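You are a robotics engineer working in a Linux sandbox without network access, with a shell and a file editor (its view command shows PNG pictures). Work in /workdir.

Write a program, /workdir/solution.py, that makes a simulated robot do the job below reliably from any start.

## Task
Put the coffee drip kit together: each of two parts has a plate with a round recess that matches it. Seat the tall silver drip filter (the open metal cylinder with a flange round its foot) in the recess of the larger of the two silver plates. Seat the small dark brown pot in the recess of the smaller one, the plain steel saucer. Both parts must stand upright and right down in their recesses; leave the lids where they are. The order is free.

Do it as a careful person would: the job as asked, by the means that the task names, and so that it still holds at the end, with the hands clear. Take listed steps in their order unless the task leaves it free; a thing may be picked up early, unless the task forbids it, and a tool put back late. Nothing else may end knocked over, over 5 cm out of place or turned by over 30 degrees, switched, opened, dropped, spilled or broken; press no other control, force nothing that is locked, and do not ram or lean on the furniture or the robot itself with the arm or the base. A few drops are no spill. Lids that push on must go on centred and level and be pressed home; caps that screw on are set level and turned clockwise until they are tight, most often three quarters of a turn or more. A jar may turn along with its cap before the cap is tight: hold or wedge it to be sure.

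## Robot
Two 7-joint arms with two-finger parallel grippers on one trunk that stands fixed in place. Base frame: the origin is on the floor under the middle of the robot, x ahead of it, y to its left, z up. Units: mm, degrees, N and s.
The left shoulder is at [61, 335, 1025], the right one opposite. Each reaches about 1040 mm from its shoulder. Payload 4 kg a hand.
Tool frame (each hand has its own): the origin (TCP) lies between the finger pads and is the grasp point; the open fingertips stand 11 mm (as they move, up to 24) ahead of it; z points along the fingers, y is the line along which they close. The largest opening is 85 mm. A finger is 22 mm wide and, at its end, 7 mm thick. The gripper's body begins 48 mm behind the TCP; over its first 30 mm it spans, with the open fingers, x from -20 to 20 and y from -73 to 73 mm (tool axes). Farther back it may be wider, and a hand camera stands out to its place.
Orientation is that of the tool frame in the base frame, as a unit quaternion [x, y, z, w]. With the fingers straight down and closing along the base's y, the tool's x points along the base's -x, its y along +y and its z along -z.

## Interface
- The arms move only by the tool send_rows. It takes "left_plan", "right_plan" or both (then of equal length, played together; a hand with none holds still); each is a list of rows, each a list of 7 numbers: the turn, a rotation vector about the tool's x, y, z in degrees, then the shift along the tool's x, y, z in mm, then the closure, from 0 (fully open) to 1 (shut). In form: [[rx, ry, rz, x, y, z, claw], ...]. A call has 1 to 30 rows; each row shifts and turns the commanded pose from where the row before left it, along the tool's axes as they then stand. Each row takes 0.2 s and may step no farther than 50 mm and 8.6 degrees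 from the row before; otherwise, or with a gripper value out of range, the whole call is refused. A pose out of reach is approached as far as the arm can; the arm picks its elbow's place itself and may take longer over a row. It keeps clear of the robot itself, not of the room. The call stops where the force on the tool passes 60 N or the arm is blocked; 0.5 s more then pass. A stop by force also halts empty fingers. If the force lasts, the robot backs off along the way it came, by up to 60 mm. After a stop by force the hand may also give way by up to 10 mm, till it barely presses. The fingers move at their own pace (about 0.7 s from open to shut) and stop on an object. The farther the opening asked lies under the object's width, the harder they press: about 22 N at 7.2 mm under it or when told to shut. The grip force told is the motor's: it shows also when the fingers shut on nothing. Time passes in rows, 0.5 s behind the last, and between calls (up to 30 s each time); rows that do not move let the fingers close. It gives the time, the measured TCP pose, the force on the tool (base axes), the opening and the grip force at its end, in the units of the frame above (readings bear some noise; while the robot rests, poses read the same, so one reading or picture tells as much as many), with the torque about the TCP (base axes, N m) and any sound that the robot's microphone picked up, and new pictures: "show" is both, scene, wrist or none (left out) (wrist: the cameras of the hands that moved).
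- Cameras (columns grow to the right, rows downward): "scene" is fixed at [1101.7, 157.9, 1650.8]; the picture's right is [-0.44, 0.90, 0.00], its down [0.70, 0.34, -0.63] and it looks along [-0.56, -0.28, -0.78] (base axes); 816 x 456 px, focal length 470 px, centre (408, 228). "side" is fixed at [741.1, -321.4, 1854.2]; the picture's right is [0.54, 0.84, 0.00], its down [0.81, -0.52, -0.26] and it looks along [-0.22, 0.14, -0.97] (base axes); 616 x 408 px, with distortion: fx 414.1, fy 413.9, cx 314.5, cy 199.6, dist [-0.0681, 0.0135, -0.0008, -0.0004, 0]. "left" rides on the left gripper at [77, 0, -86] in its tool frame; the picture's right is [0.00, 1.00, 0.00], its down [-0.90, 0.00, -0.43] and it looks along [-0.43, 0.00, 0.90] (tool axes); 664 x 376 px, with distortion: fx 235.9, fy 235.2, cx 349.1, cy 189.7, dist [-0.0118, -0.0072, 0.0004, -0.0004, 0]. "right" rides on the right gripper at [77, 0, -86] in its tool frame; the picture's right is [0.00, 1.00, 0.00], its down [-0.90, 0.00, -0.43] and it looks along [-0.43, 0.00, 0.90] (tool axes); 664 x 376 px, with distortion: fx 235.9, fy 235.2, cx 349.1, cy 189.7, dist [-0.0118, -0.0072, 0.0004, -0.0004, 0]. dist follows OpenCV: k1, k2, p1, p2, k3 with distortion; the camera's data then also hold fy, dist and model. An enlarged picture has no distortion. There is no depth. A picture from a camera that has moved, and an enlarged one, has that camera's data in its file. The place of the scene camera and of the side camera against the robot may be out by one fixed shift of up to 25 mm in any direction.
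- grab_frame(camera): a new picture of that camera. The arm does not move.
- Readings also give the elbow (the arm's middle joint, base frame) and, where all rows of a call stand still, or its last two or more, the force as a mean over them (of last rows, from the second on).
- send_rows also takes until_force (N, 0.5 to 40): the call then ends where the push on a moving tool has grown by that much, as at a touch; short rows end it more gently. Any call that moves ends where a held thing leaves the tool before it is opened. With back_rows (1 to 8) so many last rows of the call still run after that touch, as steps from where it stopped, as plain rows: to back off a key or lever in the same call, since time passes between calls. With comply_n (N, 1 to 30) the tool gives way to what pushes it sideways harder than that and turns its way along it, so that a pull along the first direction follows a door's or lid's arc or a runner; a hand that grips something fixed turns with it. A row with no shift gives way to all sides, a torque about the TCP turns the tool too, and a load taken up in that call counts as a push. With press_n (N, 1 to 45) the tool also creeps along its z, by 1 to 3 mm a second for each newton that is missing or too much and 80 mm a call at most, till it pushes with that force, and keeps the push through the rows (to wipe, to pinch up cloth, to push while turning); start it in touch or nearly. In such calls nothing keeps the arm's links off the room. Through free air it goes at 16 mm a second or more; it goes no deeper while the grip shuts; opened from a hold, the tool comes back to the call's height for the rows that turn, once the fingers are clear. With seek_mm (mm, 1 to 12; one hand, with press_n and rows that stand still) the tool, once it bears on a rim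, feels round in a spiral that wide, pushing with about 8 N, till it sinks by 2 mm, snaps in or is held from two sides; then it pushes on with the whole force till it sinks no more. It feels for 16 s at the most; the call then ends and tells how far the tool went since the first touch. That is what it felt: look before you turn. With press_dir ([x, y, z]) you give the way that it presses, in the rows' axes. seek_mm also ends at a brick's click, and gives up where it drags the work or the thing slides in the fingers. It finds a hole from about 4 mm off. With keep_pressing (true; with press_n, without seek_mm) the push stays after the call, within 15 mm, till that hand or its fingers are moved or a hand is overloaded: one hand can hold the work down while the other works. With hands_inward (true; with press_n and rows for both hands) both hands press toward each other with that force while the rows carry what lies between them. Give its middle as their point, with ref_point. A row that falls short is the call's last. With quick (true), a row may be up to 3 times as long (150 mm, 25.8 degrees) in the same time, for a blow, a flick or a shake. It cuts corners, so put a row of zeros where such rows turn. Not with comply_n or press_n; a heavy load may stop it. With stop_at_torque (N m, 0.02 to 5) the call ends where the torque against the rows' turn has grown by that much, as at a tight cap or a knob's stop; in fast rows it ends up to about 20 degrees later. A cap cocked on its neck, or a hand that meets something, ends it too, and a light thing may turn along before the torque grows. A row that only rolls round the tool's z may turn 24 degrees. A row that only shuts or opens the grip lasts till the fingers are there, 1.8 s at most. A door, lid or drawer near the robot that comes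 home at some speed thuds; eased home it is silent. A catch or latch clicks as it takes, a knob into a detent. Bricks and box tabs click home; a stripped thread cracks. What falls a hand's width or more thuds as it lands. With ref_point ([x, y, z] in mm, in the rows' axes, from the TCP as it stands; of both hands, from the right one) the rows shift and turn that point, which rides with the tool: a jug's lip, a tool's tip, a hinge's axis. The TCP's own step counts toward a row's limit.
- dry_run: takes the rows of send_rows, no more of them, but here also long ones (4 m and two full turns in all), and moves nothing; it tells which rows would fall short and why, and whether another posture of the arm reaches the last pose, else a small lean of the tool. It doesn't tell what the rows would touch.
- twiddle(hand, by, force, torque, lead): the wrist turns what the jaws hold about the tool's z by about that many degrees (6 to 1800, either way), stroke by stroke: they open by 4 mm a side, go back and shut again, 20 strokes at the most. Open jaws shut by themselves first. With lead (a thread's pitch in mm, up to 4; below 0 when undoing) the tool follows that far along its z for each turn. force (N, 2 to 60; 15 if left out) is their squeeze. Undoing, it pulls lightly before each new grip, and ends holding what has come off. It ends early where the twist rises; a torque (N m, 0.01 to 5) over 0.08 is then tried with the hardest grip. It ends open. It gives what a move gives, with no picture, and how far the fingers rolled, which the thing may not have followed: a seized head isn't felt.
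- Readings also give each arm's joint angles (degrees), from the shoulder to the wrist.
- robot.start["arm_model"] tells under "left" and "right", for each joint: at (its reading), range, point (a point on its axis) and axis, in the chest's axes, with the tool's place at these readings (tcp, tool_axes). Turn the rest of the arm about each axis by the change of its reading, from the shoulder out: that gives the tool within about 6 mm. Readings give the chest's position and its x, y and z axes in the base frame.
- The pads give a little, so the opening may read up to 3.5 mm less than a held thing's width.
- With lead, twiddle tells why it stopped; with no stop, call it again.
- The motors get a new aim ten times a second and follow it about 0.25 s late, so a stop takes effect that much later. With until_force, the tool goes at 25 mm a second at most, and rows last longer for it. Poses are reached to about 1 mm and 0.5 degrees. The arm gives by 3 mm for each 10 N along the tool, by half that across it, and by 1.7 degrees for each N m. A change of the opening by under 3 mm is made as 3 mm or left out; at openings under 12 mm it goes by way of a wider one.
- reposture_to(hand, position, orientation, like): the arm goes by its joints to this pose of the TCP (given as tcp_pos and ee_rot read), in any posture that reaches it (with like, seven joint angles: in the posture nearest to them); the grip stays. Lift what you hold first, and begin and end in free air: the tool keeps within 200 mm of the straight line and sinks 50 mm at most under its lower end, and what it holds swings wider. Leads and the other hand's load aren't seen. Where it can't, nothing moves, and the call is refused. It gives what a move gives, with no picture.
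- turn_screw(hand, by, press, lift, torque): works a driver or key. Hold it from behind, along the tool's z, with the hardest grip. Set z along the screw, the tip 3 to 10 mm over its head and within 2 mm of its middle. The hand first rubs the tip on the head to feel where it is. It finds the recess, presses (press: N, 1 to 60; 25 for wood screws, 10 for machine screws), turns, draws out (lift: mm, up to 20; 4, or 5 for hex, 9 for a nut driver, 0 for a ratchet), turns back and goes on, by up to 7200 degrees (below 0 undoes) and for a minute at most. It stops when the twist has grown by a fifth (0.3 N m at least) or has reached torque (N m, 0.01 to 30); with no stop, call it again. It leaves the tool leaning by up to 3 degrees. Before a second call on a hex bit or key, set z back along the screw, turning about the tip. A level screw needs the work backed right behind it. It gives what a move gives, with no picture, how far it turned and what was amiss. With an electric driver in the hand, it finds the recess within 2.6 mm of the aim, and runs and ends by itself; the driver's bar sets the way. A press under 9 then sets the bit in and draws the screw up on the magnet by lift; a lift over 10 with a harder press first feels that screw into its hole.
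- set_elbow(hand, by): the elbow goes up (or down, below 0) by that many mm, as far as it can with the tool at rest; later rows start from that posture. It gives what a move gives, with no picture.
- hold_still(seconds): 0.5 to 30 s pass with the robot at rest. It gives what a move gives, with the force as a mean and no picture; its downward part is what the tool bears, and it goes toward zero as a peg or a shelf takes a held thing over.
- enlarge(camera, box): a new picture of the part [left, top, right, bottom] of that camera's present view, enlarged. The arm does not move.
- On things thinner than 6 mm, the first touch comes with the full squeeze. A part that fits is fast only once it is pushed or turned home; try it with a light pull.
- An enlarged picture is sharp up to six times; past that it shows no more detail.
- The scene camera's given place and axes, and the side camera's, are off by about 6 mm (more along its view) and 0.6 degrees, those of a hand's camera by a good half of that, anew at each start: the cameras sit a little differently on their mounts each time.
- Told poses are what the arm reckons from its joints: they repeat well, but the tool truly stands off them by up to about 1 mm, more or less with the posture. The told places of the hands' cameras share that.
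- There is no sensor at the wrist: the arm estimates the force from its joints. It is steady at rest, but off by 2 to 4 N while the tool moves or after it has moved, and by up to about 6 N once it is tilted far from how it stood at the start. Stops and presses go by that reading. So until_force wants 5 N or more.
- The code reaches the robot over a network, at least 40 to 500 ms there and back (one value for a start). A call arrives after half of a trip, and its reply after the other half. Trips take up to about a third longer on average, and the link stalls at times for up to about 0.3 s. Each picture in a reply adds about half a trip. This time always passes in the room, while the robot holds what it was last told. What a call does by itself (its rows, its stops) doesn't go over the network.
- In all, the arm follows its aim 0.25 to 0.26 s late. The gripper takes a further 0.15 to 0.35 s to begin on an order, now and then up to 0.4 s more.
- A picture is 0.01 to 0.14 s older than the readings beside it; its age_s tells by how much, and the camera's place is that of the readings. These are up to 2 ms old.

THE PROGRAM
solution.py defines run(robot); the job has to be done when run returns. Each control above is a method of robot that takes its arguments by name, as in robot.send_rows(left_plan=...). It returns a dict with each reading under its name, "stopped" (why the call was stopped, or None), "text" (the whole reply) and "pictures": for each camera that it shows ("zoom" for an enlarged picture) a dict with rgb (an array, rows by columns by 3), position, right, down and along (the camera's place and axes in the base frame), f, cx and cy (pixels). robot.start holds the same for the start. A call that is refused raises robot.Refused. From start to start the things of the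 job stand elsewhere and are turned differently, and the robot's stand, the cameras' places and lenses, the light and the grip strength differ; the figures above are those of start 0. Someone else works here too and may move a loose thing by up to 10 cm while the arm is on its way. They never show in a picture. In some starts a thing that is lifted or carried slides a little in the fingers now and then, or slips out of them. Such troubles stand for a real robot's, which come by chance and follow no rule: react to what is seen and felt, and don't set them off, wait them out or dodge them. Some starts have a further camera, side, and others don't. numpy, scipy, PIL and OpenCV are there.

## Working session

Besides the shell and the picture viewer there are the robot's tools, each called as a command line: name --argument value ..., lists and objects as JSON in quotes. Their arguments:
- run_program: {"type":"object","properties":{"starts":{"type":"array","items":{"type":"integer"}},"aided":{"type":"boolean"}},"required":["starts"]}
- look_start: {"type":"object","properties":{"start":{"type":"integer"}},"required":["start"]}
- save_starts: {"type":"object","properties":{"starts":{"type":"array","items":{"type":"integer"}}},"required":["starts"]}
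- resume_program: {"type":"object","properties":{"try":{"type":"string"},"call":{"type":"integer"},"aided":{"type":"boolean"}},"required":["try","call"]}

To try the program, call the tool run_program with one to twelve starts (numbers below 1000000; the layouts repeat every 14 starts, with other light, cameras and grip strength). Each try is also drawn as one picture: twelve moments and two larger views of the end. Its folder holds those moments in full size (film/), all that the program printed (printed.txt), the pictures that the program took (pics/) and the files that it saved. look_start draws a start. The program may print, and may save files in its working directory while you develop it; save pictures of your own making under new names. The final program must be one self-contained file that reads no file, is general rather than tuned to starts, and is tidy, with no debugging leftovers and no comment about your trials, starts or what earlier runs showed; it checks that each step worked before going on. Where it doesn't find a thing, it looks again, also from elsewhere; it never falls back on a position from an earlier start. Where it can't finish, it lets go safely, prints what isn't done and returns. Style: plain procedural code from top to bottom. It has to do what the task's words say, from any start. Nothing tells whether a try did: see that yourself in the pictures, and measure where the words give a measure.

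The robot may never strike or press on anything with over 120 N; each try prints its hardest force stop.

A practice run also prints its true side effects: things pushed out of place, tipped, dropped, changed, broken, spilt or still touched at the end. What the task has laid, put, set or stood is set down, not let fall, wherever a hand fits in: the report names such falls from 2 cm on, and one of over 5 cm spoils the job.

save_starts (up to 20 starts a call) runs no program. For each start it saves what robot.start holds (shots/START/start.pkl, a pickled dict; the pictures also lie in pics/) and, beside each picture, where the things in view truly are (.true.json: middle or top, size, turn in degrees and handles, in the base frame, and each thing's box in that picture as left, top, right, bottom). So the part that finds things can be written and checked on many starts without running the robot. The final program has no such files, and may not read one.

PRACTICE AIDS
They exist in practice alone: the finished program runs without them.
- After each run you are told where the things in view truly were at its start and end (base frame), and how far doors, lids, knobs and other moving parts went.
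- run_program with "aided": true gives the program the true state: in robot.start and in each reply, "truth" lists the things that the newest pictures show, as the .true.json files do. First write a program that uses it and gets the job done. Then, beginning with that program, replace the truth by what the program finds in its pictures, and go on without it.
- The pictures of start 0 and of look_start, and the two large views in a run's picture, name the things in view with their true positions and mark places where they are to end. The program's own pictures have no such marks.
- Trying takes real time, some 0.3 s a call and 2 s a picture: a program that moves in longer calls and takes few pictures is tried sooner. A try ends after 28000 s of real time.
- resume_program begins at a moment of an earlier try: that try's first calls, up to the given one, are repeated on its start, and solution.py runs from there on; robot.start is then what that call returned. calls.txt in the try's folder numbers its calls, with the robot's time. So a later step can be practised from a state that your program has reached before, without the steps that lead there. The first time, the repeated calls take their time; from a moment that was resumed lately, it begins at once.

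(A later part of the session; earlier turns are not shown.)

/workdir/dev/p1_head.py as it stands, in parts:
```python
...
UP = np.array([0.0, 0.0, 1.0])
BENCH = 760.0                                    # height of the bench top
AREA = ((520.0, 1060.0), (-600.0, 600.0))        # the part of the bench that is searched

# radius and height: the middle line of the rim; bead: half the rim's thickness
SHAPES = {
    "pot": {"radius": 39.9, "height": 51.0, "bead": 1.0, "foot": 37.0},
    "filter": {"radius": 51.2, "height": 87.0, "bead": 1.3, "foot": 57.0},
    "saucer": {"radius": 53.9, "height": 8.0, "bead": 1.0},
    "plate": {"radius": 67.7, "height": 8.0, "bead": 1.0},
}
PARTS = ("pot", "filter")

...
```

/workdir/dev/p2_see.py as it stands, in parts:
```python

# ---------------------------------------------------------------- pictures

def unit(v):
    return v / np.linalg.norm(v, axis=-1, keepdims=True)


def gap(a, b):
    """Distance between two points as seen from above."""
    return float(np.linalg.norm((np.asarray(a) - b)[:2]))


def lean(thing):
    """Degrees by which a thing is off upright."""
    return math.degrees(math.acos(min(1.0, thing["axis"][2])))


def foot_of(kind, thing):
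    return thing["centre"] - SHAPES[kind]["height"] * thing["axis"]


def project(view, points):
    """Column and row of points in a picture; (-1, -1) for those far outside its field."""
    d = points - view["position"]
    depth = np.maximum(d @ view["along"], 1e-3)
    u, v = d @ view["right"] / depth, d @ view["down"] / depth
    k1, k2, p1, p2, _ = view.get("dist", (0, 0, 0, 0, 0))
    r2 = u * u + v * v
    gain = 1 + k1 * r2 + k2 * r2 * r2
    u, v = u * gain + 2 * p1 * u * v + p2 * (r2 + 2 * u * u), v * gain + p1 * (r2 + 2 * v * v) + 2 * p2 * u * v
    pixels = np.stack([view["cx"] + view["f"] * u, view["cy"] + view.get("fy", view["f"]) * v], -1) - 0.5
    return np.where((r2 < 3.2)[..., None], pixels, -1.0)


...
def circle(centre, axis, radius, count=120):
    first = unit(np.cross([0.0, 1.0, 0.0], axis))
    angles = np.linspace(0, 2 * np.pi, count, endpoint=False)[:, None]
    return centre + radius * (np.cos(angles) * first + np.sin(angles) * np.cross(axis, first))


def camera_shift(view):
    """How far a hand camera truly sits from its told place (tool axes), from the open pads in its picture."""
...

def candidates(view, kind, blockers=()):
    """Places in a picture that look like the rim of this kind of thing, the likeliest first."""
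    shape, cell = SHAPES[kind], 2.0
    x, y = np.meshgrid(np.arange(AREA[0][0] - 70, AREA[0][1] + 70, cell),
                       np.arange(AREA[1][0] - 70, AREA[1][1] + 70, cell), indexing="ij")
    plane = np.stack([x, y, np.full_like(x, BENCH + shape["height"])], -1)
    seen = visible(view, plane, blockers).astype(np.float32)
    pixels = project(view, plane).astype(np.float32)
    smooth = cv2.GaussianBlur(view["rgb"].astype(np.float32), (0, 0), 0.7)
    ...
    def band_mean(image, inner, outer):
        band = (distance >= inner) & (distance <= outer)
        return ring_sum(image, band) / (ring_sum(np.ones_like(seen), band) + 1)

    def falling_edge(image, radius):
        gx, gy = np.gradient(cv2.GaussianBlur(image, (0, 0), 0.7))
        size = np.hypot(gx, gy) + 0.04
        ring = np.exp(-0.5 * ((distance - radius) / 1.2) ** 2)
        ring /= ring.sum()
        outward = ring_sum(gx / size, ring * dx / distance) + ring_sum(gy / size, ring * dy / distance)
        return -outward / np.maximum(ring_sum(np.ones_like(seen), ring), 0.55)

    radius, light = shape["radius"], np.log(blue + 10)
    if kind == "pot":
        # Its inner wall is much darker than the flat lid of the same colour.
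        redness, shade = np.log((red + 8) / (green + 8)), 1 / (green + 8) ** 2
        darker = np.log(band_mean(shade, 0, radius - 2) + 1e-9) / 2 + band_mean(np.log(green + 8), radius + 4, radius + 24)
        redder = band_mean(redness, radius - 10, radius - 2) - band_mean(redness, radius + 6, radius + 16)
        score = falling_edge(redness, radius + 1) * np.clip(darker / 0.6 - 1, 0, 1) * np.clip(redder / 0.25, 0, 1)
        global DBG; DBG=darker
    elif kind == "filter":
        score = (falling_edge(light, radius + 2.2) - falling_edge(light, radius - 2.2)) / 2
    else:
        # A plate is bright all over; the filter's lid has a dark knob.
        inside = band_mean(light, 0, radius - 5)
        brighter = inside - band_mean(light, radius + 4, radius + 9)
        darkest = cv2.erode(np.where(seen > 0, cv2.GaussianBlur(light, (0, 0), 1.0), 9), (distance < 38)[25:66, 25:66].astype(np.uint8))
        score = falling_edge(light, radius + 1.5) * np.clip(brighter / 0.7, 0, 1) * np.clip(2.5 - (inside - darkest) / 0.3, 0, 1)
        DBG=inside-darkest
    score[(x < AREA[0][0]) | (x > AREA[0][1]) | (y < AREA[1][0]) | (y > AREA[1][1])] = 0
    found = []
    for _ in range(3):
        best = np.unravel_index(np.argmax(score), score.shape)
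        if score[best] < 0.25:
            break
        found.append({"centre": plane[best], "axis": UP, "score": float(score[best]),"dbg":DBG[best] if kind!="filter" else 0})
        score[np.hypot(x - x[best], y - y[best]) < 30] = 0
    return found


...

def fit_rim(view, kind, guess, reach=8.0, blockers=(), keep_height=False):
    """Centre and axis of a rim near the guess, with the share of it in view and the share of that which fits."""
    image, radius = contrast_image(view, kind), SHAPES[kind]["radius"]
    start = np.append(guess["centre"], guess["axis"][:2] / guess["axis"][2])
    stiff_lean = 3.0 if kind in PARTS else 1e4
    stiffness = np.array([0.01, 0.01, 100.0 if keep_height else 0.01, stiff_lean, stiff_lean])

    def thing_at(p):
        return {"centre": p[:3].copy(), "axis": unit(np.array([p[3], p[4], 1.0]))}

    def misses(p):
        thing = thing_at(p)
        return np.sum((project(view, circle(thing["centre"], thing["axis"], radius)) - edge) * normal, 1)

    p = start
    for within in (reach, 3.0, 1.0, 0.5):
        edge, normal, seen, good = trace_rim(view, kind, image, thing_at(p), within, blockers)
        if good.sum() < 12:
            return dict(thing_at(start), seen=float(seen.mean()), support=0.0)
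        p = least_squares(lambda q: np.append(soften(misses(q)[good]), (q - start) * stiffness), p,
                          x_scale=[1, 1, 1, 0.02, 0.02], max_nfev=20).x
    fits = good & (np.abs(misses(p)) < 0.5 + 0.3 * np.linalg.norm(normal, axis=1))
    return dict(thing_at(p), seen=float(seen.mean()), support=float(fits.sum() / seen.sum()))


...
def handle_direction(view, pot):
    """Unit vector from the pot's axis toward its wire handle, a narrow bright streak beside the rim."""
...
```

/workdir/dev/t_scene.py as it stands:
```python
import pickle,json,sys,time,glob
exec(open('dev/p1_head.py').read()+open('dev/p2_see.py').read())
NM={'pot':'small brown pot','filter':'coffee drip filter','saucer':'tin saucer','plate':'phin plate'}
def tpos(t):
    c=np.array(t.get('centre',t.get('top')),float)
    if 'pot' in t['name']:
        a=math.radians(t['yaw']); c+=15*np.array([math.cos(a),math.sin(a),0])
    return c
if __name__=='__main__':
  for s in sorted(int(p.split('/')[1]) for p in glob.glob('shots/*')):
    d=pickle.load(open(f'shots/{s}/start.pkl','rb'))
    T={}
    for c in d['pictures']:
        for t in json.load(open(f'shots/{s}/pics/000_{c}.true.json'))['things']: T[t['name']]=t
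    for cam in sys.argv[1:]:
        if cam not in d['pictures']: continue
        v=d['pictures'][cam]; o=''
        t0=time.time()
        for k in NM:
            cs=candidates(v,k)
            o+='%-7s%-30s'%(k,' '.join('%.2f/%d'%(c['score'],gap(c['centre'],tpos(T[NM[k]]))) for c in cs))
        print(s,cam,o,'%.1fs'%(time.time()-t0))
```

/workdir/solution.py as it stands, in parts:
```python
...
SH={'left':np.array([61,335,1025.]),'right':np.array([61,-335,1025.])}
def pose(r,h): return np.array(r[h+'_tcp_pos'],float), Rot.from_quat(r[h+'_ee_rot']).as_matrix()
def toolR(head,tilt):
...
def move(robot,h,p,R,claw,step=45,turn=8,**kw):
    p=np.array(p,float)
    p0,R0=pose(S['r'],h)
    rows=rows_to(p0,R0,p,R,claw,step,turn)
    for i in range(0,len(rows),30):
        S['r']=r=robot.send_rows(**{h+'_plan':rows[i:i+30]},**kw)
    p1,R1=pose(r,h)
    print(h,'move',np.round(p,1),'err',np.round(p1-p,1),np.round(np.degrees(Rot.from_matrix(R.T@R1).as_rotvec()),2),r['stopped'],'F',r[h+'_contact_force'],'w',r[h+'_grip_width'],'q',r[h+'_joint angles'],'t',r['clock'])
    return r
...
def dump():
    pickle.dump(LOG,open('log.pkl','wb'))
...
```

```bash
cd /workdir; python3 - <<'EOF'
s=open('dev/p2_see.py').read()
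old=s[s.index('    radius, light = shape["radius"], np.log(blue + 10)'):s.index('    score[(x < AREA')]
new='''    radius, light = shape["radius"], np.log(blue + 10)
    if kind == "pot":
        # Its inner wall is much darker than its flat lid, which has the same colour.
        redness, shade = np.log((red + 8) / (green + 8)), 1 / (green + 8) ** 2
        darker = np.log(np.maximum(band_mean(shade, 0, radius - 2), 1e-9)) / 2
        darker += band_mean(np.log(green + 8), radius + 4, radius + 24)
        redder = band_mean(redness, radius - 10, radius - 2) - band_mean(redness, radius + 6, radius + 16)
        score = falling_edge(redness, radius + 1) * ramp(darker, 0.72, 1.05) * ramp(redder, 0, 0.25)
    elif kind == "filter":
        score = (falling_edge(light, radius + 2.2) - falling_edge(light, radius - 2.2)) / 2
    else:
        # A plate is bright all over, while the filter's lid has a dark knob.
        brighter = band_mean(light, 0, radius - 5) - band_mean(light, radius + 4, radius + 9)
        spots = cv2.morphologyEx(cv2.GaussianBlur(light, (0, 0), 1.0), cv2.MORPH_BLACKHAT, disc(7))
        knob = cv2.dilate(spots * cv2.erode(seen, disc(2)), disc(18))
        score = falling_edge(light, radius + 1.5) * ramp(brighter, 0, 0.7) * ramp(knob, 0.65, 0.3)
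'''
s=s.replace(old,new).replace(',"dbg":DBG[best] if kind!="filter" else 0}','}')
s=s.replace('''def candidates(view''','''def ramp(value, low, high):
    return np.clip((value - low) / (high - low), 0, 1)


def disc(radius):
    return cv2.getStructuringElement(cv2.MORPH_ELLIPSE, (2 * radius + 1, 2 * radius + 1))


def candidates(view''')
s=s.replace('''def fit_rim(view, kind, guess, reach=8.0, blockers=(), keep_height=False):''','''def fit_rim(view, kind, guess, reach=8.0, blockers=(), known_height=False):''')
s=s.replace('''    stiffness = np.array([0.01, 0.01, 100.0 if keep_height else 0.01, stiff_lean, stiff_lean])''','''    stiffness = np.array([0.2, 0.2, 100.0] if known_height else [0.01, 0.01, 0.01])
    stiffness = np.append(stiffness, [stiff_lean, stiff_lean])''')
open('dev/p2_see.py','w').write(s)
h=open('dev/p1_head.py').read()
h=h.replace('''# radius and height: the middle line of the rim; bead: half the rim's thickness
''','''RECESS = 4.0                                     # depth of a plate's floor under its rim
CARRY = 19.0                                     # height of a carried part's foot over the bench
OPEN, AJAR, SHUT = 0.0, 0.58, 1.0                # closures of the gripper
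SHOULDERS = {"left": np.array([61.0, 335.0, 1025.0]), "right": np.array([61.0, -335.0, 1025.0])}
HAND_LENGTH = 310.0                              # from the wrist joint to the TCP
CAMERA = np.array([77.0, 0.0, -86.0])            # a hand camera in the tool frame

# radius, height: the middle line of the rim; bead: half the rim's thickness; foot: radius at the bottom;
# pinch: greatest depth of the TCP under the rim; taper: degrees by which the pads roll to lie on the wall;
# play: how far off a plate's middle the foot may stand
''').replace('"foot": 37.0}','"foot": 37.0, "pinch": 10.0, "taper": 4.0, "play": 4.0}').replace('"foot": 57.0}','"foot": 57.0, "pinch": 16.0, "taper": 2.0, "play": 3.0}')
h=h.replace('PARTS = ("pot", "filter")','PLATE_OF = {"pot": "saucer", "filter": "plate"}').replace("searched\n\nRECESS","searched\nRECESS")
open('dev/p1_head.py','w').write(h)
s=open('dev/p2_see.py').read().replace('kind in PARTS','kind in PLATE_OF'); open('dev/p2_see.py','w').write(s)
EOF
cat > dev/p3_move.py <<'EOF'


# ---------------------------------------------------------------- the arms

def tool_pose(job):
    hand = job["hand"]
    return np.array(job["now"][hand + "_tcp_pos"], float), Rotation.from_quat(job["now"][hand + "_ee_rot"]).as_matrix()


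def opening(job):
    return job["now"][job["hand"] + "_grip_width"]


def turned(axis, degrees):
    return Rotation.from_rotvec(np.radians(degrees) * axis).as_matrix()


def levelling(axis):
    """The smallest rotation that stands this axis upright."""
    return Rotation.align_vectors([UP], [axis])[0].as_matrix()


def outward(hand, point):
    """Level direction from a shoulder toward a point."""
    return unit((point - SHOULDERS[hand]) * (1, 1, 0))


def hand_axes(ahead, tilt):
    """Fingers down, leaning ahead by tilt degrees, with the camera on the far side."""
    right = np.cross(ahead, UP)
    return turned(right, tilt) @ np.column_stack([ahead, right, -UP])


def stretch(hand, position, axes):
    """Distance from the shoulder to the wrist in this pose; the arm is straight at 734 mm."""
    return np.linalg.norm(position - HAND_LENGTH * axes[:, 2] - SHOULDERS[hand])


def move(job, position, axes, claw, step=45.0, **options):
    """Go straight to a pose, step mm a row; tell whether the hand got there."""
    start, now = tool_pose(job)
    turn = Rotation.from_matrix(now.T @ axes).as_rotvec()
    count = max(1, math.ceil(np.linalg.norm(position - start) / step),
                math.ceil(np.degrees(np.linalg.norm(turn)) / min(8.0, 1 + step / 5)))
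    rows = []
    for _ in range(count):
        rows.append([*np.degrees(turn / count).tolist(), *((position - start) @ now / count).tolist(), claw])
        now = now @ Rotation.from_rotvec(turn / count).as_matrix()
    for first in range(0, count, 30):
        job["now"] = job["robot"].send_rows(**{job["hand"] + "_plan": rows[first:first + 30]}, **options)
        if job["now"]["stopped"]:
            break
    return np.linalg.norm(tool_pose(job)[0] - position) < 4


def grip(job, claw):
    job["now"] = job["robot"].send_rows(**{job["hand"] + "_plan": [[0, 0, 0, 0, 0, 0, claw]] * 3})


def rise(job, claw):
    """Go straight up until the fingers are clear of everything in the work area."""
    position, axes = tool_pose(job)
    height = BENCH + 145 - position[2]
    if height > 0:
        back = max(0.0, stretch(job["hand"], position + height * UP, axes) - 725)
        move(job, position + height * UP - back * outward(job["hand"], position), axes, claw, step=25)


def park(job):
    """Bring the hand high up before its shoulder, with the elbow raised and the wrist untwisted."""
    hand = job["hand"]
    position, axes = SHOULDERS[hand] + (500, 0, 35), hand_axes(np.array([1.0, 0.0, 0.0]), 20)
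    try:
        job["now"] = job["robot"].reposture_to(
            hand=hand, position=position.tolist(), orientation=Rotation.from_matrix(axes).as_quat().tolist(),
            like=[0, 15, 0, 90, 0, 55, 0])
    except job["robot"].Refused:
        move(job, position, axes, OPEN)


def retire(job):
    """Take the working hand, which is empty, away from the bench."""
    if job["hand"]:
        rise(job, AJAR)
        position, axes = tool_pose(job)
        move(job, position + (1040 - position[2]) * UP - 120 * outward(job["hand"], position), axes, OPEN)
        park(job)
        job["hand"] = None


def choose_hand(job, points):
    """Work with the hand that reaches these points best, and take the other one away."""
    def effort(hand):
        return max(gap(point, SHOULDERS[hand]) for point in points) - (40 if hand == job["hand"] else 0)

    hand = min(SHOULDERS, key=effort)
    if hand != job["hand"]:
        retire(job)
        job["hand"] = hand


# ---------------------------------------------------------------- looking

def hand_view(job, picture):
    """A hand camera's picture with the tool's pose and the camera's true place."""
    position, axes = tool_pose(job)
    shift = job["shift"].get(job["hand"], np.zeros(3))
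    return dict(picture, position=picture["position"] + axes @ shift, tool=(position, axes), opening=opening(job))


def look(job):
    return hand_view(job, job["robot"].grab_frame(camera=job["hand"])["pictures"][job["hand"]])


def look_closer(job, view, points):
    """An enlarged picture of the part of the present view that holds these points."""
    pixels = project(view, points)
    rows, columns = view["rgb"].shape[:2]
    box = np.clip([*(pixels.min(0) - 8), *(pixels.max(0) + 8)], 0, (columns, rows, columns, rows))
    reply = job["robot"].enlarge(camera=job["hand"], box=box.astype(int).tolist())
    return hand_view(job, reply["pictures"]["zoom"])


def look_from_above(job, point, height=270.0):
    """Hold the open hand's camera over the bench, a little short of the point, and take a picture."""
    hand = job["hand"]
    ahead = outward(hand, point)
    eye = np.array([point[0], point[1], BENCH + height])
    for tilt, back in [(tilt, 60) for tilt in range(20, 50, 2)] + [(50, back) for back in range(60, 600, 10)]:
        axes = hand_axes(ahead, tilt)
        position = eye - back * ahead - axes @ CAMERA
        if stretch(hand, position, axes) < 700:
            break
    rise(job, AJAR)
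    if not move(job, position, axes, OPEN):
        park(job)
        move(job, position, axes, OPEN)
    view = look(job)
    if hand not in job["shift"]:
        shift, match = camera_shift(view)
        if match > 0.45:
            job["shift"][hand] = shift
            view["position"] = view["position"] + view["tool"][1] @ shift
    return view


def blockers_of(job, kind):
    return [(part, job["known"][part]) for part in PLATE_OF if part != kind and part in job["sure"]]


def stands_on_bench(kind, thing):
    """Whether a fit is good and puts the rim at a height that the thing can have."""
    above = thing["centre"][2] - BENCH - SHAPES[kind]["height"]
    fits = thing["seen"] > 0.25 and thing["support"] > 0.7
    return fits and lean(thing) < 22 and -6 < above < (18 if kind in PLATE_OF else 6)


def search(job, view, kind, near=None):
    """The thing in a hand camera's picture: at the place given, or else wherever it shows."""
    blockers = blockers_of(job, kind)
    for guess in ([near] if near else []) + candidates(view, kind, blockers):
        thing = fit_rim(view, kind, guess, 10, blockers)
        if thing["seen"] < 0.6 and kind not in PLATE_OF:
            thing = fit_rim(view, kind, guess, 10, blockers, known_height=True)
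        if stands_on_bench(kind, thing):
            return thing
    return None


def guesses(job, kind):
    """Places to look for a thing: where it last was, what the fixed cameras show, what a sweep of the hands shows."""
    if kind in job["known"]:
        yield job["known"][kind]
    retire(job)
    for camera in ("scene", "side"):
        if camera in job["robot"].start["pictures"]:
            yield from candidates(job["robot"].grab_frame(camera=camera)["pictures"][camera], kind)
    for y in (350.0, 100.0, -100.0, -350.0):
        for x in (680.0, 850.0):
            choose_hand(job, [(x, y, BENCH)])
            yield from candidates(look_from_above(job, np.array([x, y, BENCH]), 380), kind)


def locate(job, kind, partner):
    """Measure a thing from close above, with the hand that also suits its partner; tell whether it was found."""
    known = job["known"]
    for guess in guesses(job, kind):
        for _ in range(3):
            choose_hand(job, [guess["centre"]] + ([known[partner]["centre"]] if partner in known else []))
            view = look_from_above(job, guess["centre"])
            thing = search(job, view, kind, guess if kind in job["sure"] and guess is known[kind] else None)
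            if thing is None:
                break
            if gap(thing["centre"], guess["centre"]) < 40:
                view = look_closer(job, view, circle(thing["centre"], UP, SHAPES[kind]["radius"] + 28))
                partly_hidden = thing["seen"] < 0.6 and kind not in PLATE_OF
                thing = fit_rim(view, kind, thing, 3, blockers_of(job, kind), known_height=partly_hidden)
                if stands_on_bench(kind, thing):
                    if kind == "pot":
                        thing["handle"] = handle_direction(view, thing)
                    known[kind] = thing
                    job["sure"].add(kind)
                    return True
            guess = thing
    known.pop(kind, None)
    job["sure"].discard(kind)
    return False
EOF
cat > dev/p4_job.py <<'EOF'


# ---------------------------------------------------------------- handling a part

def pinch_pose(hand, part, centre, side, tilt):
    """Pose with the pads on both faces of an upright part's right (side 1) or left (side -1) wall."""
    shape = SHAPES[part]
    across = side * (shape["radius"] - 3 - 0.0015 * tilt ** 2)
    ahead = outward(hand, centre + across * np.cross(outward(hand, centre), UP))
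    depth = min(shape["pinch"], 20.5 - 0.26 * tilt)
    position = centre + across * np.cross(ahead, UP) - 2.5 * ahead - depth * UP
    return position, turned(ahead, side * shape["taper"]) @ hand_axes(ahead, tilt)


def plan_pinch(job, part):
    """The pinch with the steepest fingers that reaches both the part and its plate."""
    hand, thing, plate = job["hand"], job["known"][part], job["known"][PLATE_OF[part]]
    centre, seat = thing["centre"], plate["centre"] + SHAPES[part]["height"] * UP
    right = np.cross(outward(hand, centre), UP)

    def merit(side):
        """Best on the side toward the plate, which keeps that in view; never at the handle or the other part."""
        value = 1.0 if side * right @ (seat - centre) > 0 else 0.0
        if "handle" in thing and side * right @ thing["handle"] > math.cos(math.radians(42)):
            value -= 10
        for _, other in blockers_of(job, part):
            if other["centre"][2] > centre[2]:
                value -= 3 * any(gap(p + 60 * side * right, other["centre"]) < 110 for p in (centre, seat))
        return value

    side = max((1, -1), key=merit)
    slope = levelling(thing["axis"]).T if lean(thing) > 3 else np.eye(3)
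    for tilt in range(15, 61):
        position, axes = pinch_pose(hand, part, centre, side, tilt)
        position, axes = centre + slope @ (position - centre), slope @ axes
        need = max(stretch(hand, position + 55 * UP, axes), stretch(hand, *pinch_pose(hand, part, seat, side, tilt)))
        if need < np.interp(tilt, (25, 42), (690, 726)):
            return position, axes
    return None


def in_tool(job, thing):
    position, axes = tool_pose(job)
    return (thing["centre"] - position) @ axes, thing["axis"] @ axes


def see_held(job, part, hold):
    """Look at the pinched part; hold is where it last sat in the tool frame. None if it is no longer there."""
    position, axes = tool_pose(job)
    job["known"][part] = expected = {"centre": position + axes @ hold[0], "axis": axes @ hold[1]}
    view = look(job)
    thing = fit_rim(view, part, expected, 14)
    if opening(job) < 1.5 or thing["seen"] < 0.3 or thing["support"] < 0.65:
        return view, None
    job["known"][part] = thing
    return view, thing


def pose_for(job, part, foot):
    """Pose of the hand that has the held part upright with its foot at this point."""
    thing, (position, axes) = job["known"][part], tool_pose(job)
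    turn = levelling(thing["axis"])
    arm = position - foot_of(part, thing)
    if gap(foot, foot_of(part, thing)) > 15:
        ahead, wanted = np.cross(UP, turn @ axes[:, 1]), outward(job["hand"], foot + arm)
        turn = turned(UP, math.degrees(math.atan2(np.cross(ahead, wanted)[2], ahead @ wanted))) @ turn
    return foot + turn @ arm, turn @ axes


def carry_height(job, part, goal):
    """Height for the foot on its way to the goal: low, unless the other part stands in the way."""
    start = foot_of(part, job["known"][part])
    for kind, other in blockers_of(job, part):
        nearest = min(gap(point, other["centre"]) for point in np.linspace(start, goal, 40))
        if nearest < min(125, gap(start, other["centre"]) - 5, gap(goal, other["centre"]) - 5):
            return other["centre"][2] + 20
    return BENCH + CARRY


def carry(job, part, goal):
    """Bring the held part, upright and just clear of the plates, over the goal."""
    start, height = foot_of(part, job["known"][part]), carry_height(job, part, goal)
    way = [(*goal[:2], height)]
    if height > BENCH + CARRY:
        way = [(*start[:2], height)] + way + [(*goal[:2], BENCH + CARRY)]
    elif start[2] < height - 4 and gap(start, goal) > 3:
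        way = [(*start[:2], height)] + way
    for pose in [pose_for(job, part, np.array(point)) for point in way]:
        if not move(job, *pose, SHUT, step=18):
            return False
    return True


def lower(job, position, axes):
    """Go down slowly, and no farther than to a light touch."""
    move(job, position, axes, SHUT, step=2.5, until_force=6)


def let_go(job):
    grip(job, AJAR)
    job["holding"] = False
    rise(job, AJAR)


def put_down(job):
    """Set whatever the fingers hold down on what lies under it, and open them."""
    if opening(job) > 1.5:
        position, axes = tool_pose(job)
        lower(job, position - (position[2] - job["pinch_height"] + 8) * UP, axes)
    let_go(job)


def pick_up(job, part):
    """Pinch the part and lift it; give its place in the tool frame, or None with the hand empty."""
    thing, pinch = job["known"][part], plan_pinch(job, part)
    if pinch is None:
        return None
    position, axes = pinch
    if not move(job, position + 55 * UP, axes, AJAR, step=35):
        return None
    again = fit_rim(look(job), part, thing)
    if again["support"] < 0.65 or gap(again["centre"], thing["centre"]) > 4:
        return None
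    if not move(job, position, axes, AJAR, step=5, until_force=10):
        return None
    hold = in_tool(job, thing)
    job["holding"], job["pinch_height"] = True, position[2]
    grip(job, SHUT)
    _, thing = see_held(job, part, hold)
    if thing is None or opening(job) > 18:
        let_go(job)
        return None
    hold = in_tool(job, thing)
    move(job, position + (BENCH + CARRY - foot_of(part, thing)[2]) * UP, axes, SHUT, step=6)
    return hold


def follow_plate(job, view, kind):
    """Check in a picture that a plate still lies where it did, and note where it went if not."""
    plate = job["known"][kind]
    again = fit_rim(view, kind, plate, 4, blockers_of(job, kind), known_height=True)
    if again["seen"] < 0.12 or (again["support"] > 0.6 and gap(again["centre"], plate["centre"]) < 1.5):
        return True
    again = search(job, view, kind, again if again["support"] > 0.6 else None)
    if again:
        job["known"][kind] = again
    return again is not None


def set_in(job, part, first_hold):
    """Carry the held part to its plate and seat it, looking before every step. The hand ends empty."""
    kind, hold, home = PLATE_OF[part], first_hold, foot_of(part, job["known"][part])
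    clear = SHAPES[kind]["radius"] + SHAPES[part]["foot"] + 8
    for _ in range(12):
        view, thing = see_held(job, part, hold)
        if thing is None:
            put_down(job)
            return
        hold = in_tool(job, thing)
        slid = np.linalg.norm(hold[0] - first_hold[0]) > 15 or hold[1] @ first_hold[1] < math.cos(math.radians(14))
        if not follow_plate(job, view, kind):
            break
        floor, foot = job["known"][kind]["centre"] - RECESS * UP, foot_of(part, thing)
        off = gap(foot, floor)
        if off < 0.7 * SHAPES[part]["play"] and foot[2] < floor[2] + 2.5 and lean(thing) < 3:
            let_go(job)
            return
        if slid:
            put_down(job)
            return
        if off < 3 and foot[2] > floor[2] + 7 and lean(thing) < 2:
            lower(job, *pose_for(job, part, floor - 1.5 * UP))
            continue
        goal = floor + unit((foot - floor) * (1, 1, 0)) * clear if off > clear + 25 else floor
        if stretch(job["hand"], *pose_for(job, part, floor)) > 731:
            break
        carry(job, part, goal)
    carry(job, part, home)
    put_down(job)


def is_seated(job, part):
    """Whether the part was last seen upright, in the middle of its plate and down on its floor."""
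    thing, plate = job["known"][part], job["known"][PLATE_OF[part]]
    foot = foot_of(part, thing)
    down = foot[2] - (plate["centre"][2] - RECESS) < 3
    return down and lean(thing) < 2.5 and gap(foot, plate["centre"]) < SHAPES[part]["play"]


def seat(job, part):
    """Work on a part until it is seen seated. Give what is amiss (None if nothing) and whether it was handled."""
    kind, handled = PLATE_OF[part], False
    for tries_left in range(8, -1, -1):
        for thing, partner in ((part, kind), (kind, part)):
            if not locate(job, thing, partner):
                return f"the {thing} was not found standing on the bench", handled
        if is_seated(job, part):
            return None, handled
        if tries_left:
            handled = True
            hold = pick_up(job, part)
            if hold:
                set_in(job, part, hold)
    return "it could not be taken and set in", handled


def run(robot):
    job = {"robot": robot, "now": robot.start, "hand": None, "holding": False, "shift": {}, "known": {}, "sure": set()}
    amiss = dict.fromkeys(PLATE_OF, "it was not worked on")
    try:
        for kind in SHAPES:
            for guess in candidates(robot.start["pictures"]["scene"], kind)[:1]:
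                job["known"][kind] = guess
        for job["hand"] in SHOULDERS:
            park(job)
        job["hand"] = None
        # The last round only looks, so both parts are seen in place after all handling.
        for _ in range(3):
            busy = False
            for part in PLATE_OF:
                amiss[part], handled = seat(job, part)
                busy |= handled
            if not busy:
                break
    except robot.Refused as refusal:
        print(f"The robot refused a step: {refusal}")
        if job["holding"]:
            put_down(job)
    retire(job)
    for part, kind in PLATE_OF.items():
        print(f"Not done: the {part} is not seated in the {kind}; {amiss[part]}." if amiss[part]
              else f"The {part} is seated in the {kind}.")
EOF
cat > dev/p9_log.py <<'EOF'


# ---- development logging
import pickle as _pk
_LOG=[]; _J={}
_NM={'pot':'small brown pot','filter':'coffee drip filter','saucer':'tin saucer','plate':'phin plate'}
def _truth(kind):
    for t in _J.get('truth') or []:
        if t['name']==_NM[kind]:
            c=np.array(t.get('centre',t.get('top')),float)
            if kind=='pot':
                a=math.radians(t['yaw']); c+=15*np.array([math.cos(a),math.sin(a),0])
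            return c,t
    return None,None
class _Spy:
    def __init__(s,r): s._r=r; s.start=r.start; s.Refused=r.Refused; s.n=0
    def __getattr__(s,name):
        def call(**k):
            r=getattr(s._r,name)(**k); s.n+=1; _J['n']=s.n
            if r.get('truth'): _J['truth']=r['truth']
            if name in('send_rows','reposture_to'):
                h=k.get('hand') or ('left' if 'left_plan' in k else 'right')
                print('   #%d t=%.0f %s %s'%(s.n,r['clock'],name[:4],h),r[h+'_tcp_pos'],'w',r[h+'_grip_width'],'F',r[h+'_contact_force'],'q',[round(q) for q in r[h+'_joint angles']],(r['stopped'] or '')[:110], [l for l in r['text'].split('\n') if 'sound' in l or 'hear' in l] or '')
            return r
        return call
def _wrap(name,after):
    f=globals()[name]
    def g(*a,**k):
        r=f(*a,**k); after(r,*a,**k); return r
    globals()[name]=g
def _fit(r,view,kind,guess,reach=8,blockers=(),known_height=False):
    c,t=_truth(kind); s=''
    if c is not None:
        mid=r['centre']-(SHAPES[kind]['height']/2-.5 if kind in PLATE_OF else 4)*r['axis']
        s='ERR %s true tilt %s'%((mid-c).round(1),t.get('tilt'))
    print('      fit #%s %s%s%s'%(_J.get('n'),kind,' zoom' if 'dist' not in view else '',' fixz' if known_height else ''),r['centre'].round(1),'lean %.1f'%lean(r),'foot',foot_of(kind,r).round(1) if kind in PLATE_OF else '','seen %.2f sup %.2f'%(r['seen'],r['support']),s)
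    _LOG.append(dict(view=view,kind=kind,guess=guess,reach=reach,blockers=list(blockers),known_height=known_height,result=r,truth=_J.get('truth'),n=_J.get('n')))
_wrap('fit_rim',_fit)
_wrap('camera_shift',lambda r,v:print('      shift',r[0].round(1),'match %.2f'%r[1]))
_wrap('candidates',lambda r,v,k,b=():print('      cand',k,[(c['centre'][:2].tolist(),round(c['score'],2)) for c in r]))
def _h(r,v,p):
    c,t=_truth('pot'); print('      handle %.0f'%math.degrees(math.atan2(r[1],r[0])),'true',t and (t['yaw']+360)%360-180)
_wrap('handle_direction',_h)
_wrap('plan_pinch',lambda r,j,p:print('PINCH',p,j['hand'],r and (r[0].round(1),'tilt %.0f'%math.degrees(math.acos(-r[1][2,2])))))
_wrap('is_seated',lambda r,j,p:print('SEATED?',p,r,'off %.1f lean %.1f dz %.1f'%(gap(foot_of(p,j['known'][p]),j['known'][PLATE_OF[p]]['centre']),lean(j['known'][p]),foot_of(p,j['known'][p])[2]-j['known'][PLATE_OF[p]]['centre'][2]+RECESS)))
_wrap('put_down',lambda r,j:print('PUT_DOWN'))
_wrap('let_go',lambda r,j:print('LET_GO'))
_wrap('pick_up',lambda r,j,p:print('PICK_UP',p,r is not None))
_run=run
def run(robot):
    _J.clear(); _LOG.clear(); _J['truth']=robot.start.get('truth')
    try: _run(_Spy(robot))
    finally: _pk.dump(_LOG,open('log.pkl','wb'))
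EOF
cat > dev/mk.sh <<'EOF'
#!/bin/sh
cd /workdir
if [ "$1" = final ]; then cat dev/p1_head.py dev/p2_see.py dev/p3_move.py dev/p4_job.py > solution.py
else cat dev/p1_head.py dev/p2_see.py dev/p3_move.py dev/p4_job.py dev/p9_log.py $2 > solution.py; fi
python3 -c "import ast;ast.parse(open('/workdir/solution.py').read())"
EOF
chmod +x dev/mk.sh; dev/mk.sh; python3 dev/t_scene.py scene side
```

```text
0 scene pot    0.64/12                       filter 0.73/11                       saucer 0.86/10 0.37/158              plate  0.85/9                         0.4s
0 side pot    0.64/356 0.56/12              filter 0.64/9                        saucer 0.79/8 0.31/168 0.28/149      plate  0.82/7                         0.3s
1 scene pot    0.50/8 0.28/40                filter 0.62/5 0.27/66                saucer 0.80/10 0.37/172 0.29/173     plate  0.73/5                         0.3s
1 side pot    0.64/220 0.48/16 0.36/251     filter 0.42/18                       saucer 0.72/19 0.29/501 0.27/139     plate  0.75/20                        0.3s
2 scene pot    0.50/17                       filter 0.75/8                        saucer 0.82/12 0.37/207 0.32/184     plate  0.86/9                         0.3s
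2 side pot    0.64/7                        filter 0.60/7                        saucer 0.81/8 0.31/172 0.29/197      plate  0.82/9                         0.3s
3 scene pot    0.64/15                       filter 0.69/15 0.25/216              saucer 0.84/13 0.30/208              plate  0.86/12                        0.3s
3 side pot    0.55/11                       filter 0.63/5                        saucer 0.78/6 0.39/233 0.31/200      plate  0.79/7                         0.3s
4 scene pot    0.51/13 0.35/236 0.25/41      filter 0.71/8 0.25/33                saucer 0.83/9 0.35/234 0.31/502      plate  0.83/5 0.25/440                0.3s
4 side pot    0.70/314 0.55/9 0.37/293      filter 0.61/7                        saucer 0.82/7 0.30/232               plate  0.82/6                         0.3s
5 scene pot    0.57/26                       filter 0.74/8 0.29/230               saucer 0.82/15 0.38/307 0.33/658     plate  0.84/10 0.27/353               0.3s
5 side pot    0.66/187 0.57/11              filter 0.58/18 0.25/923              saucer 0.77/12 0.35/286 0.34/317     plate  0.80/15                        0.3s
6 scene pot    0.46/13                       filter 0.72/9                        saucer 0.83/10 0.40/236 0.28/208     plate  0.85/10                        0.3s
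6 side pot    0.59/2                        filter 0.58/10                       saucer 0.81/9 0.39/233 0.36/204      plate  0.83/10                        0.3s
7 scene pot    0.50/12 0.25/47               filter 0.73/9                        saucer 0.83/8 0.40/157 0.29/171      plate  0.85/9                         0.3s
7 side pot    0.57/5 0.46/274 0.28/405      filter 0.52/8 0.28/936               saucer 0.78/6 0.31/153 0.30/175      plate  0.81/6                         0.3s
8 scene pot    0.60/11                       filter 0.57/23 0.25/255              saucer 0.82/11 0.26/424              plate  0.82/17                        0.3s
8 side pot    0.57/9 0.50/269 0.28/240      filter 0.57/9                        saucer 0.79/7 0.37/301 0.33/274      plate  0.81/8                         0.3s
9 scene pot    0.60/15                       filter 0.70/8                        saucer 0.84/9                        plate  0.86/8                         0.3s
9 side pot    0.59/22 0.50/503 0.46/478     filter 0.60/13                       saucer 0.79/15 0.39/367 0.37/682     plate  0.83/15 0.32/433               0.3s
10 scene pot    0.51/14                       filter 0.60/9                        saucer 0.73/9 0.29/212 0.26/181      plate  0.80/9                         0.3s
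10 side pot    0.63/4                        filter 0.67/5                        saucer 0.81/5 0.33/186 0.30/218      plate  0.82/5                         0.3s
11 scene pot    0.63/22                       filter 0.73/17                       saucer 0.82/16 0.34/167              plate  0.83/15                        0.3s
11 side pot    0.60/24 0.59/383 0.33/373     filter 0.46/17                       saucer 0.79/18 0.28/163 0.28/179     plate  0.82/17                        0.3s
12 scene pot    0.60/22                       filter 0.53/30                       saucer 0.80/23                       plate  0.84/26                        0.3s
12 side pot    0.58/12                       filter 0.56/18 0.26/45               saucer 0.79/19 0.41/176 0.30/162     plate  0.81/17                        0.3s
13 scene pot    0.65/16                       filter 0.67/18                       saucer 0.79/15                       plate  0.83/17                        0.3s
13 side pot    0.60/6                        filter 0.58/8                        saucer 0.79/1 0.28/262 0.27/279      plate  0.83/5                         0.3s
```

run_program --starts '[0]' --aided true

```text
start 0: the program ran to its end; ended at 99 s after 77 calls; force stops 0; side effects: none; picture: runs/007_start0/film.png
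truly, at the start (base frame, mm): coffee drip filter middle [777.0, -292.0, 804.0], turned 169.0 degrees; phin plate top [769.0, -84.0, 764.0], turned 2.0 degrees; small brown pot middle [765.0, 208.0, 786.0], turned -105.0 degrees; tin saucer top [796.0, 68.0, 764.0], turned -90.0 degrees
truly, at the end (base frame, mm): coffee drip filter middle [767.0, -84.0, 808.0], turned -176.0 degrees; phin plate top [769.0, -84.0, 764.0], turned 2.0 degrees; small brown pot middle [801.0, 81.0, 790.0], turned -114.0 degrees; tin saucer top [796.0, 68.0, 764.0], turned -90.0 degrees; filter lid middle [808.0, -435.0, 778.0], turned -88.0 degrees; filter plate middle [769.0, -84.0, 765.0], turned 2.0 degrees
-6, 91, 2, 52, -1]  
   #61 t=79 repo right [561.5, -334.2, 1060.1] w 85.1 F [-0.7, 3.9, 2.7] q [1, 13, 2, 93, -1, 55, 1]  
   #62 t=81 send left [700.1, 101.8, 923.2] w 84.7 F [0.8, 0.7, 0.4] q [17, 43, -5, 70, 5, 48, -3]  
      cand pot [([796.0, 68.0], 0.76)]
      fit #63 pot [796.6  67.  814.8] lean 0.1 foot [796.6  67.  763.8] seen 1.00 sup 0.85 ERR [ 1.7 -0.3 -0.2] true tilt 0
      fit #64 pot zoom [795.9  67.2 816.4] lean 0.9 foot [795.   67.3 765.4] seen 1.00 sup 0.95 ERR [ 0.6 -0.   1.4] true tilt 0
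      handle 66 true 66.0
   #65 t=83 send left [698.7, 104.3, 922.8] w 84.7 F [0.0, 2.4, -0.4] q [16, 42, -5, 71, 4, 47, -2]  
      cand saucer []
      fit #66 saucer [795.7  67.9 769.5] lean 0.0 foot  seen 0.56 sup 0.99 ERR [-0.3 -0.1  1.5] true tilt None
      fit #66 saucer fixz [795.7  68.  767.1] lean 0.0 foot  seen 0.55 sup 0.94 ERR [-0.3 -0.  -0.9] true tilt None
      fit #67 saucer zoom fixz [796.2  67.6 767.1] lean 0.0 foot  seen 0.55 sup 0.98 ERR [ 0.2 -0.4 -0.9] true tilt None
SEATED? pot True off 1.2 lean 0.9 dz 2.3
   #68 t=87 send left [585.4, 145.5, 1039.7] w 84.7 F [0.1, 1.1, 0.2] q [14, 21, -7, 86, 3, 53, -1]  
   #69 t=89 repo left [561.6, 333.8, 1060.4] w 84.7 F [-0.7, 0.7, -0.4] q [0, 13, 0, 93, 0, 54, 1]  
   #70 t=92 send right [670.2, -121.3, 924.5] w 85.1 F [-0.4, 2.8, 0.7] q [16, 38, -4, 79, 3, 43, -2]  
      cand filter [([768.0, -86.0], 0.49)]
      fit #71 filter [767.  -85.5 851.5] lean 0.3 foot [767.2 -85.1 764.5] seen 1.00 sup 0.96 ERR [ 0.1 -1.3  0.5] true tilt 0
      fit #72 filter zoom [766.4 -85.8 850.7] lean 1.6 foot [768.6 -85.  763.8] seen 1.00 sup 0.88 ERR [ 0.5 -1.4 -0.2] true tilt 0
   #73 t=93 send right [669.6, -119.9, 922.2] w 85.1 F [-1.1, 1.8, 1.8] q [16, 38, -4, 79, 3, 43, -2]  
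      cand plate [([766.0, -84.0], 0.55), ([812.0, -442.0], 0.43)]
      fit #74 plate [767.3 -85.1 770.5] lean 0.0 foot  seen 0.38 sup 1.00 ERR [-1.7 -1.1  2.5] true tilt None
      fit #74 plate fixz [767.2 -85.1 769.6] lean 0.0 foot  seen 0.38 sup 1.00 ERR [-1.8 -1.1  1.6] true tilt None
      fit #75 plate zoom fixz [767.3 -85.1 769.6] lean 0.0 foot  seen 0.38 sup 1.00 ERR [-1.7 -1.1  1.6] true tilt None
SEATED? filter True off 1.3 lean 1.6 dz -1.8
   #76 t=96 send right [558.1, -159.5, 1040.2] w 85.1 F [-1.2, 4.1, 1.8] q [14, 17, -6, 91, 2, 52, -1]  
   #77 t=99 repo right [561.3, -335.0, 1060.0] w 85.1 F [0.3, 4.2, 1.2] q [1, 13, 2, 93, -1, 54, 2]  
The pot is seated in the saucer.
The filter is seated in the plate.
```

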